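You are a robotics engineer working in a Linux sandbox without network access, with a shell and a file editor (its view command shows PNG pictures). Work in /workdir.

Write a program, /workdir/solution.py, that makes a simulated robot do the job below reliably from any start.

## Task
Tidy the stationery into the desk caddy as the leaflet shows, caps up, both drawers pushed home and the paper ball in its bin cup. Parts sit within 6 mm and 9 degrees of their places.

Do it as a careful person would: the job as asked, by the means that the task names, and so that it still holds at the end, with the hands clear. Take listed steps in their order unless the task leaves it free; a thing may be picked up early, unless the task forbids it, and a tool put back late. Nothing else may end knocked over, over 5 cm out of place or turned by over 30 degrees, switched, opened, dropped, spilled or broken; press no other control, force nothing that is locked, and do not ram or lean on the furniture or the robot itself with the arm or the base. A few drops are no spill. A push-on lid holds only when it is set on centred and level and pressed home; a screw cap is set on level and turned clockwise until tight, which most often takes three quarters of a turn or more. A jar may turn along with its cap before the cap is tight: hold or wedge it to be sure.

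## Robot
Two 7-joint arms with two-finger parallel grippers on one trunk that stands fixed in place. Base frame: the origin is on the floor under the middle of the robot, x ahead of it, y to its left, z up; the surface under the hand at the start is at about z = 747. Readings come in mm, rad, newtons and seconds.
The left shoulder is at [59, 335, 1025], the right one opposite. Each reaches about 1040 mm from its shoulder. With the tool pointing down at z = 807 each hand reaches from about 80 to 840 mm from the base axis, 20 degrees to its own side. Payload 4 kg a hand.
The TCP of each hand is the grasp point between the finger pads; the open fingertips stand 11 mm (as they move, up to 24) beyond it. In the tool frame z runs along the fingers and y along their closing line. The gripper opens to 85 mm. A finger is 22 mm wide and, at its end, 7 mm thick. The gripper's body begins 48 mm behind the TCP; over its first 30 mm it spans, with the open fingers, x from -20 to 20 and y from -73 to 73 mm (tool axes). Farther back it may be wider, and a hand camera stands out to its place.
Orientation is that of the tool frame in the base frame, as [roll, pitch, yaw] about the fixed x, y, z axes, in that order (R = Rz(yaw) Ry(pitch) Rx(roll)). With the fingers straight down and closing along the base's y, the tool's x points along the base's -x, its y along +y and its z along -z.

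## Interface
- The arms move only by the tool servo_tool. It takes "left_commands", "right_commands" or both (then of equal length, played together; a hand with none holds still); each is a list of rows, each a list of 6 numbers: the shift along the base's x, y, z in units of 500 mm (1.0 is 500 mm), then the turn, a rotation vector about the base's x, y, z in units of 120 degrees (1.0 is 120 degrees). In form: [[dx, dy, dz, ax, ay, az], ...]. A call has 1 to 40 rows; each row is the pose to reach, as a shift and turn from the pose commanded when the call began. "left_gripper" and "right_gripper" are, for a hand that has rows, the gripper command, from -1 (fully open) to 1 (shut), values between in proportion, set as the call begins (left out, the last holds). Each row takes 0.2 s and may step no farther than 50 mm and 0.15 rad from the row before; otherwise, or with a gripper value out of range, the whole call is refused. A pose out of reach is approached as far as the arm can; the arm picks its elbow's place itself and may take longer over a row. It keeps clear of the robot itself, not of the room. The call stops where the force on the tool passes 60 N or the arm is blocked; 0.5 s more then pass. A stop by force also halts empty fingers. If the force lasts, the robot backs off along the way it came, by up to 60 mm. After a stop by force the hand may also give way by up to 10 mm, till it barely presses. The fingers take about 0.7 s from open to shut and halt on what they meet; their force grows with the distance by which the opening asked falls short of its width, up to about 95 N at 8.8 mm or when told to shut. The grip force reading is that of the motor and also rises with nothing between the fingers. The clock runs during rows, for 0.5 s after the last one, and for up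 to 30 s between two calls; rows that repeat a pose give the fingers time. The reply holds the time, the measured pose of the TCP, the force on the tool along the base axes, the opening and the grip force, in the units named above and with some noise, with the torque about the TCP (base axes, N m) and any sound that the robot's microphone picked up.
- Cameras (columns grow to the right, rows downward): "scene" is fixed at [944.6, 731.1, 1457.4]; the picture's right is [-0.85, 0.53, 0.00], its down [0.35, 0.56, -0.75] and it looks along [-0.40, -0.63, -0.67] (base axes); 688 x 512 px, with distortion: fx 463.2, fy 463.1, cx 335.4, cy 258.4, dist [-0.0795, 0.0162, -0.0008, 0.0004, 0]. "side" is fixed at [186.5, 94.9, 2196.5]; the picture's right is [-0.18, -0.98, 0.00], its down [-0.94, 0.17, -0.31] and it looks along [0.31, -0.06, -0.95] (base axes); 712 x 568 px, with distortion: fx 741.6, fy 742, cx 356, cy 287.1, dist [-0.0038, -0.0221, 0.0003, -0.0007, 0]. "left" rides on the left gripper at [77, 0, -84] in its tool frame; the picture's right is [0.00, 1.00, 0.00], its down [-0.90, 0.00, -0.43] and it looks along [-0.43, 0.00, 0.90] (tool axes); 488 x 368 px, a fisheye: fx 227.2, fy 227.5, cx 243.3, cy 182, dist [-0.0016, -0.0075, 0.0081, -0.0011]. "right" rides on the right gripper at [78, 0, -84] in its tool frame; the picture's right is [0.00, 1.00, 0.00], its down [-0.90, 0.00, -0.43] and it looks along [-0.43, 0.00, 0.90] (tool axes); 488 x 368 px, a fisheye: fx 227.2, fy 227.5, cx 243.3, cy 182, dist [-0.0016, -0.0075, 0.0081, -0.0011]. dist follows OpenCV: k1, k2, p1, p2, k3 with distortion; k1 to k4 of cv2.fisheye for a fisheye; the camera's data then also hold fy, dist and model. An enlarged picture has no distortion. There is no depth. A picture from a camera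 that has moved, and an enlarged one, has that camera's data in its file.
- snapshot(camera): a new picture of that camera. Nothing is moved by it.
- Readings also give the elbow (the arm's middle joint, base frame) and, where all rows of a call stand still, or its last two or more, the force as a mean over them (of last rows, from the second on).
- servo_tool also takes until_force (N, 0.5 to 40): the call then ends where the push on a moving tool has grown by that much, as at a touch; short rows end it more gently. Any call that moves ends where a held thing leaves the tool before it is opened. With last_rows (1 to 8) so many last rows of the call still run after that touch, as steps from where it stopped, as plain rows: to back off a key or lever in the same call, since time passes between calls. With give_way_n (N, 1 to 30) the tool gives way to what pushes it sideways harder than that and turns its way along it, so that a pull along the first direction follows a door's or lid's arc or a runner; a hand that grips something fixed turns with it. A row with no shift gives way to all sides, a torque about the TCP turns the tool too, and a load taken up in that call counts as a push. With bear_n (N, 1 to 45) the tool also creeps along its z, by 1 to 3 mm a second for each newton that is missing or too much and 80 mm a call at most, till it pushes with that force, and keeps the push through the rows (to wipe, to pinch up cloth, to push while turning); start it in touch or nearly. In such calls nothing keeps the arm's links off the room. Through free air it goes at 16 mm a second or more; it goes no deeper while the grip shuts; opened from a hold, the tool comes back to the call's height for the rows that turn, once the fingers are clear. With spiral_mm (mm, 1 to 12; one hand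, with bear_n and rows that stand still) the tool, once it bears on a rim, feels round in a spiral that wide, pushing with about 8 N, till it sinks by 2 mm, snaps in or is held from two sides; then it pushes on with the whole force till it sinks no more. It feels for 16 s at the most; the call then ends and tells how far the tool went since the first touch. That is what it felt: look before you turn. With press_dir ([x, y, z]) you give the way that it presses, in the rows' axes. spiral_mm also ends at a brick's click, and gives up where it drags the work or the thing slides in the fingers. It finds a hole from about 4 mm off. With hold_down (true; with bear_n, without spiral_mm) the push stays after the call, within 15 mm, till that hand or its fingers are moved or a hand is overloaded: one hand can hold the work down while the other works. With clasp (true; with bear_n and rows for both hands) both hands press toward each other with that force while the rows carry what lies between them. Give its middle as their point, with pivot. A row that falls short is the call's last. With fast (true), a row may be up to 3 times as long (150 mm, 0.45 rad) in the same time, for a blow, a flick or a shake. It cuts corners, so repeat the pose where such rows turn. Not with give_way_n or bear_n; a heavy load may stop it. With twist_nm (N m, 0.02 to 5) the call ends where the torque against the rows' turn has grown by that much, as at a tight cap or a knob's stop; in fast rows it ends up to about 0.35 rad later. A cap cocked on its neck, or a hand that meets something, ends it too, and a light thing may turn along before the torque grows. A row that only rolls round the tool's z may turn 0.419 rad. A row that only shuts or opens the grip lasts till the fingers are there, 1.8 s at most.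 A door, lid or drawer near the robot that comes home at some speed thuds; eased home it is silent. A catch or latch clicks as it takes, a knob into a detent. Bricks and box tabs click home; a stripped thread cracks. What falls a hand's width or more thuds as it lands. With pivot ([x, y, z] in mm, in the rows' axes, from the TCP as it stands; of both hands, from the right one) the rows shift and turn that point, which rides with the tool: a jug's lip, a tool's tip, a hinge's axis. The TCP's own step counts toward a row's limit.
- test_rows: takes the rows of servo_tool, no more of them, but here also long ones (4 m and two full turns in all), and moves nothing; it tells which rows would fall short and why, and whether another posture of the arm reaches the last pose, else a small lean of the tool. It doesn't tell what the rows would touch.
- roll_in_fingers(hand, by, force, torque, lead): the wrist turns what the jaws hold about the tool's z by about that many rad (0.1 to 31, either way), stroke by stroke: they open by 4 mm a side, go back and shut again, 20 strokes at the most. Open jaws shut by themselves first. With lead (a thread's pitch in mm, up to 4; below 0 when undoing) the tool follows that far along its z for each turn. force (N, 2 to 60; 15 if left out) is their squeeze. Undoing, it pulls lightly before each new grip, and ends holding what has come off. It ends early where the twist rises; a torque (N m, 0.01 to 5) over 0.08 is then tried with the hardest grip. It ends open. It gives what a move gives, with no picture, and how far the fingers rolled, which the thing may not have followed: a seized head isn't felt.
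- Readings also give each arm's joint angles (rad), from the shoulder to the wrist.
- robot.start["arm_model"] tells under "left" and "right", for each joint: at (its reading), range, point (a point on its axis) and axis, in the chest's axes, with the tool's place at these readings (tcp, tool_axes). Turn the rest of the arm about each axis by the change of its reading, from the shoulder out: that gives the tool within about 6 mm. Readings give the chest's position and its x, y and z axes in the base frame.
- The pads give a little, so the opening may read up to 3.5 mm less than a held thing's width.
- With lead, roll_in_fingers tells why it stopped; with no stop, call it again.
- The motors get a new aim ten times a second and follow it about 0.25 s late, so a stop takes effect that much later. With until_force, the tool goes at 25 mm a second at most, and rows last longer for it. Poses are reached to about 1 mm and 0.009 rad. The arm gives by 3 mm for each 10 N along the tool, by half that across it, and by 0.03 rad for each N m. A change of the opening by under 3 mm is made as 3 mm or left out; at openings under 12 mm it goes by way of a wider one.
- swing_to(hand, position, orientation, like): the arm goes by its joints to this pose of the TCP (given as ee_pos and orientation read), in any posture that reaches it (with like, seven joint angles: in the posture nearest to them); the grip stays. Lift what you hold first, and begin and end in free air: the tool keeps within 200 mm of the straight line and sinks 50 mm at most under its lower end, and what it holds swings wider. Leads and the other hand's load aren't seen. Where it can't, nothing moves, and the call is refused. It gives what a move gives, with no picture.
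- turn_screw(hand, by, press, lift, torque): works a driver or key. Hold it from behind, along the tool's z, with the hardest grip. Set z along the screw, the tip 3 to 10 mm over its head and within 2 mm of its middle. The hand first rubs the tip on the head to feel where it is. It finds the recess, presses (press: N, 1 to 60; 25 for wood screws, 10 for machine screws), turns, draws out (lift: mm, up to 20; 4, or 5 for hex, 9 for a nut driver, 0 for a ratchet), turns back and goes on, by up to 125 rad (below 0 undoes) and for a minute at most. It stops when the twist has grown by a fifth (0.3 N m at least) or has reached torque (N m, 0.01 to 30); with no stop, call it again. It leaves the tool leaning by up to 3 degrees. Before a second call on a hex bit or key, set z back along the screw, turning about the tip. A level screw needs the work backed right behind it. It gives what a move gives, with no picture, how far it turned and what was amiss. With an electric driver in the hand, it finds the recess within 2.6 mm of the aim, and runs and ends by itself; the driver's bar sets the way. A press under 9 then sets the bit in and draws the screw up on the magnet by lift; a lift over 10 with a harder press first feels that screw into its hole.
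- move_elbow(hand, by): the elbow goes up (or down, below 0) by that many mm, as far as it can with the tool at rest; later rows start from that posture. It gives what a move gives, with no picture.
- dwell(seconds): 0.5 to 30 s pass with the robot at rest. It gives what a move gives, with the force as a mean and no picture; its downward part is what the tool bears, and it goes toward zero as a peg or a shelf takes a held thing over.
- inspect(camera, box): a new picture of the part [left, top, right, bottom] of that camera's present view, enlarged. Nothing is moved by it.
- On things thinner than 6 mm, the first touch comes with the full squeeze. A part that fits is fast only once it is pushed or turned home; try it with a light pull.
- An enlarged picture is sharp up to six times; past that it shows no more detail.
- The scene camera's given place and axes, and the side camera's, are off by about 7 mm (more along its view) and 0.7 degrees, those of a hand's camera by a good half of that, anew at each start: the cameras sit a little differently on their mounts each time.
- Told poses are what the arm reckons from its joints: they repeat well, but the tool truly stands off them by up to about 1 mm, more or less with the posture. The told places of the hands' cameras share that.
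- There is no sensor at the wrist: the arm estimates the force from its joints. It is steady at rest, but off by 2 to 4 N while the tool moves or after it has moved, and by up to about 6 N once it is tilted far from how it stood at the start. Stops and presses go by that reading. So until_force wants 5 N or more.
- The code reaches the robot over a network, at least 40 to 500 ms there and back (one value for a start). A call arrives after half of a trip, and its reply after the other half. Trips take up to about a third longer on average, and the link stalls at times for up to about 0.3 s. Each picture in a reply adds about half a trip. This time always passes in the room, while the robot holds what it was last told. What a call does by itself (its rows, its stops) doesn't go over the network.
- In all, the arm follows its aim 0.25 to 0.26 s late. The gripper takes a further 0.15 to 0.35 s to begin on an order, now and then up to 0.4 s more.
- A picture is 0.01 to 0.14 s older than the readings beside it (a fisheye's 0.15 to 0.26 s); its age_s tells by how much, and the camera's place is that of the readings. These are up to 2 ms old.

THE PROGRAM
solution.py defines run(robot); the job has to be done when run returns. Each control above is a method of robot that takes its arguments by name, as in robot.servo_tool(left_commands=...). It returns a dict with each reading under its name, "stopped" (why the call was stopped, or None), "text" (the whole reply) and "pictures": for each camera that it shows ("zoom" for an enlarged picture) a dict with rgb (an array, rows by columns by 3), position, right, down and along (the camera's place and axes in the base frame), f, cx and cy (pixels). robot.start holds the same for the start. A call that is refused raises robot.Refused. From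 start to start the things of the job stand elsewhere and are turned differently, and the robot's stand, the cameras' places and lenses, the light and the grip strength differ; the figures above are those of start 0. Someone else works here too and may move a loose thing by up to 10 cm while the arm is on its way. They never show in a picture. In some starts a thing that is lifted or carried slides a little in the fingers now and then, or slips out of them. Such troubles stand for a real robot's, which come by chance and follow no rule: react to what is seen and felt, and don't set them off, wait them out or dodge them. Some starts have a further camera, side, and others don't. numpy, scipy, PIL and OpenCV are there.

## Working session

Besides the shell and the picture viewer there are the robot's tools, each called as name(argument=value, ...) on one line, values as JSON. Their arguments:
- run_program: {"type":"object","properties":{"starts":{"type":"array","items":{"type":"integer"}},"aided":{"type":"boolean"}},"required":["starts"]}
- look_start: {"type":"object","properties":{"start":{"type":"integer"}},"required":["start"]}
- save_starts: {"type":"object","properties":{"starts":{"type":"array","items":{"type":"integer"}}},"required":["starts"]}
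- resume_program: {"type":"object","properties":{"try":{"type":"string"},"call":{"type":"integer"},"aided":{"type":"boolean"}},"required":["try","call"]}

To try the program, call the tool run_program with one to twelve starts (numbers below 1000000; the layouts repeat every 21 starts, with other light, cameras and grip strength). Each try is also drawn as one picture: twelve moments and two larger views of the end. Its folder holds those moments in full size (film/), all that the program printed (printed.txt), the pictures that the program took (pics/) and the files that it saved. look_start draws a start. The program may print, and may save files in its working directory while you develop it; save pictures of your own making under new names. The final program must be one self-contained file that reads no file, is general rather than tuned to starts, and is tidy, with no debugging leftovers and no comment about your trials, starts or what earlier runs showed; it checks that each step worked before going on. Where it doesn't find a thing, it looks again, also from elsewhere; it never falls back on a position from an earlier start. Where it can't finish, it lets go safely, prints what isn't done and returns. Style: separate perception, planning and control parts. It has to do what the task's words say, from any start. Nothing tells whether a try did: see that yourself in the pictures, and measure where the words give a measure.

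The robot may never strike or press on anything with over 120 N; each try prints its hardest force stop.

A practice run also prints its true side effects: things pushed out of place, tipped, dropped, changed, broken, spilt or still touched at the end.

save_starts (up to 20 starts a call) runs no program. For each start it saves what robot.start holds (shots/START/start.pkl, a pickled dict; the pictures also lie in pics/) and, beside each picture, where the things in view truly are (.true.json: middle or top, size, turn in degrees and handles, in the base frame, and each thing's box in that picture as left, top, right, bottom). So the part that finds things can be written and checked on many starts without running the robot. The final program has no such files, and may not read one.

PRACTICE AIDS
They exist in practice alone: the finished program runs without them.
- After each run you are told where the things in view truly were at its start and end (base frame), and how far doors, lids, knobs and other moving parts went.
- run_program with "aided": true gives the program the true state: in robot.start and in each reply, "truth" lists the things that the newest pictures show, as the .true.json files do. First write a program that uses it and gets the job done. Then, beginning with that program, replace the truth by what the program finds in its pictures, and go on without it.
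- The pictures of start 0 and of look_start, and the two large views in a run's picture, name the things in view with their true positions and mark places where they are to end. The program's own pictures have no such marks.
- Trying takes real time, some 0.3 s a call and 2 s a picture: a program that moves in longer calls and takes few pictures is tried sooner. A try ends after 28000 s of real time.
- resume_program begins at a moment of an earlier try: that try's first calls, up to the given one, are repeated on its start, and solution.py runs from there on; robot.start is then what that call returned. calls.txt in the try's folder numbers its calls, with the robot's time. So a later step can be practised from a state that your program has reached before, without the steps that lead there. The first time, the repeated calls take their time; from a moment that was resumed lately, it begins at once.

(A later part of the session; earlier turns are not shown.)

View /workdir/runs/059_start231/film.png

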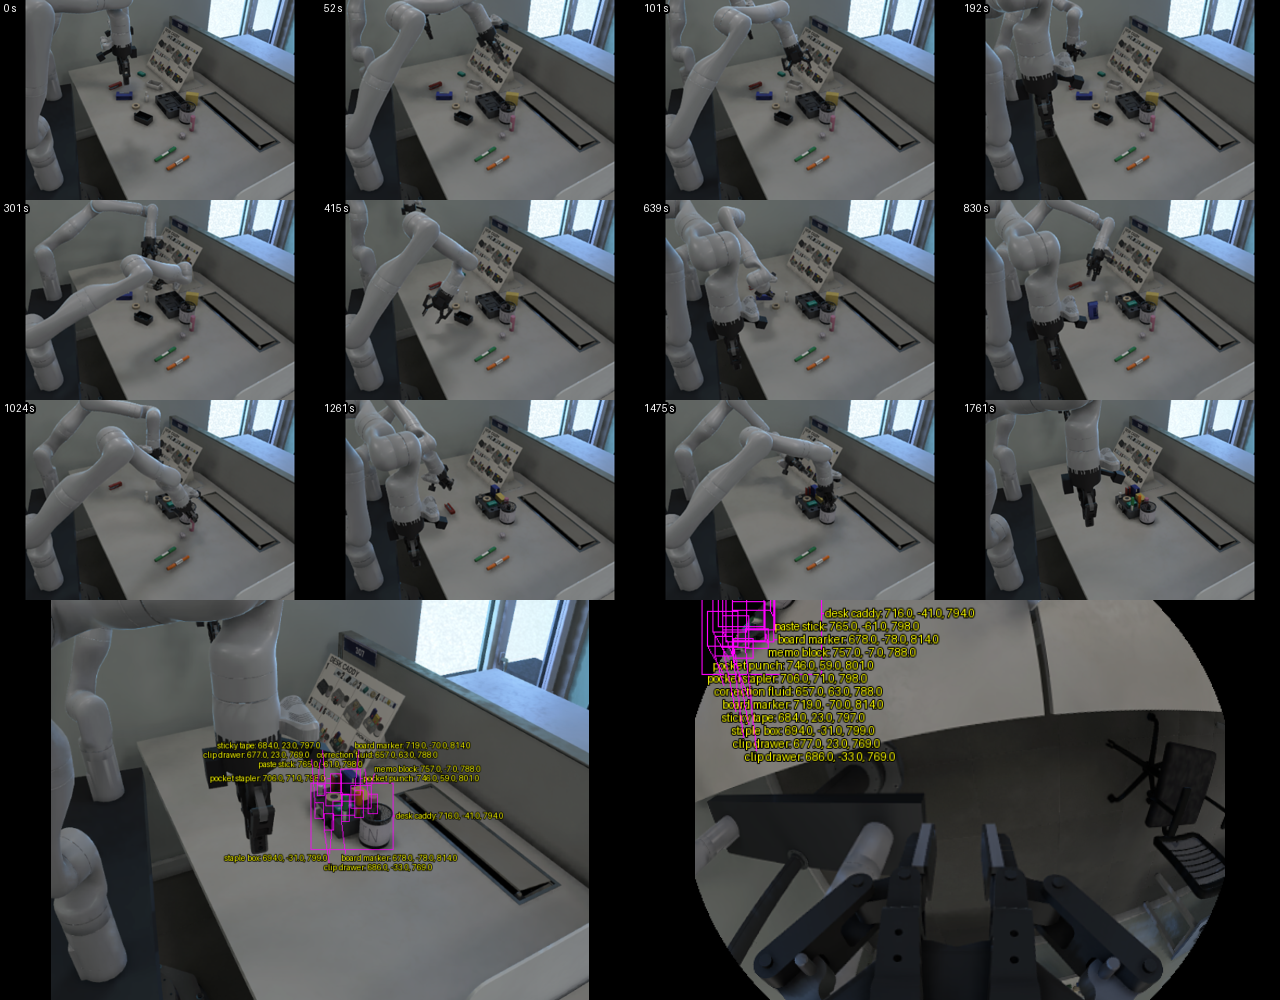

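View /workdir/my/b.png

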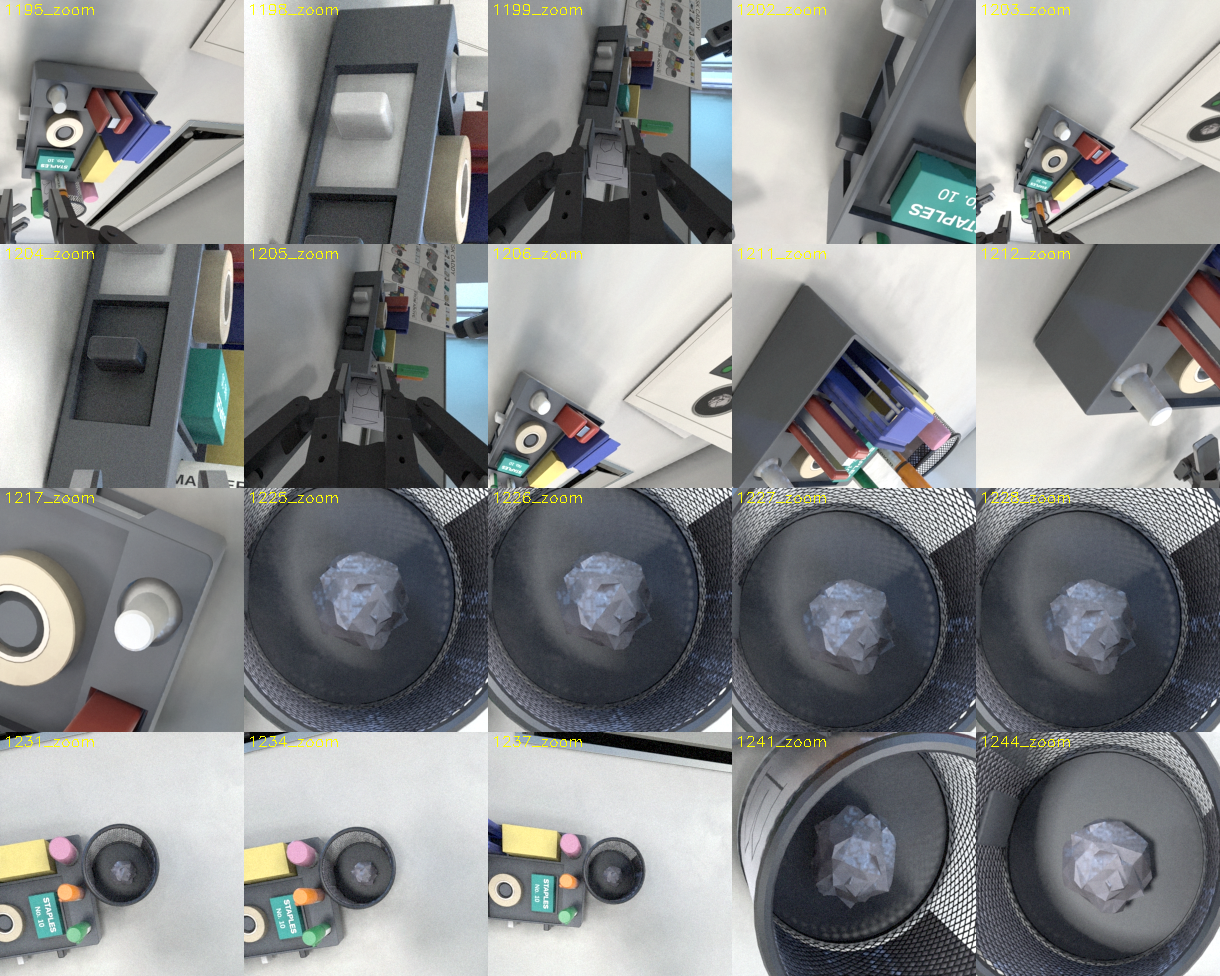

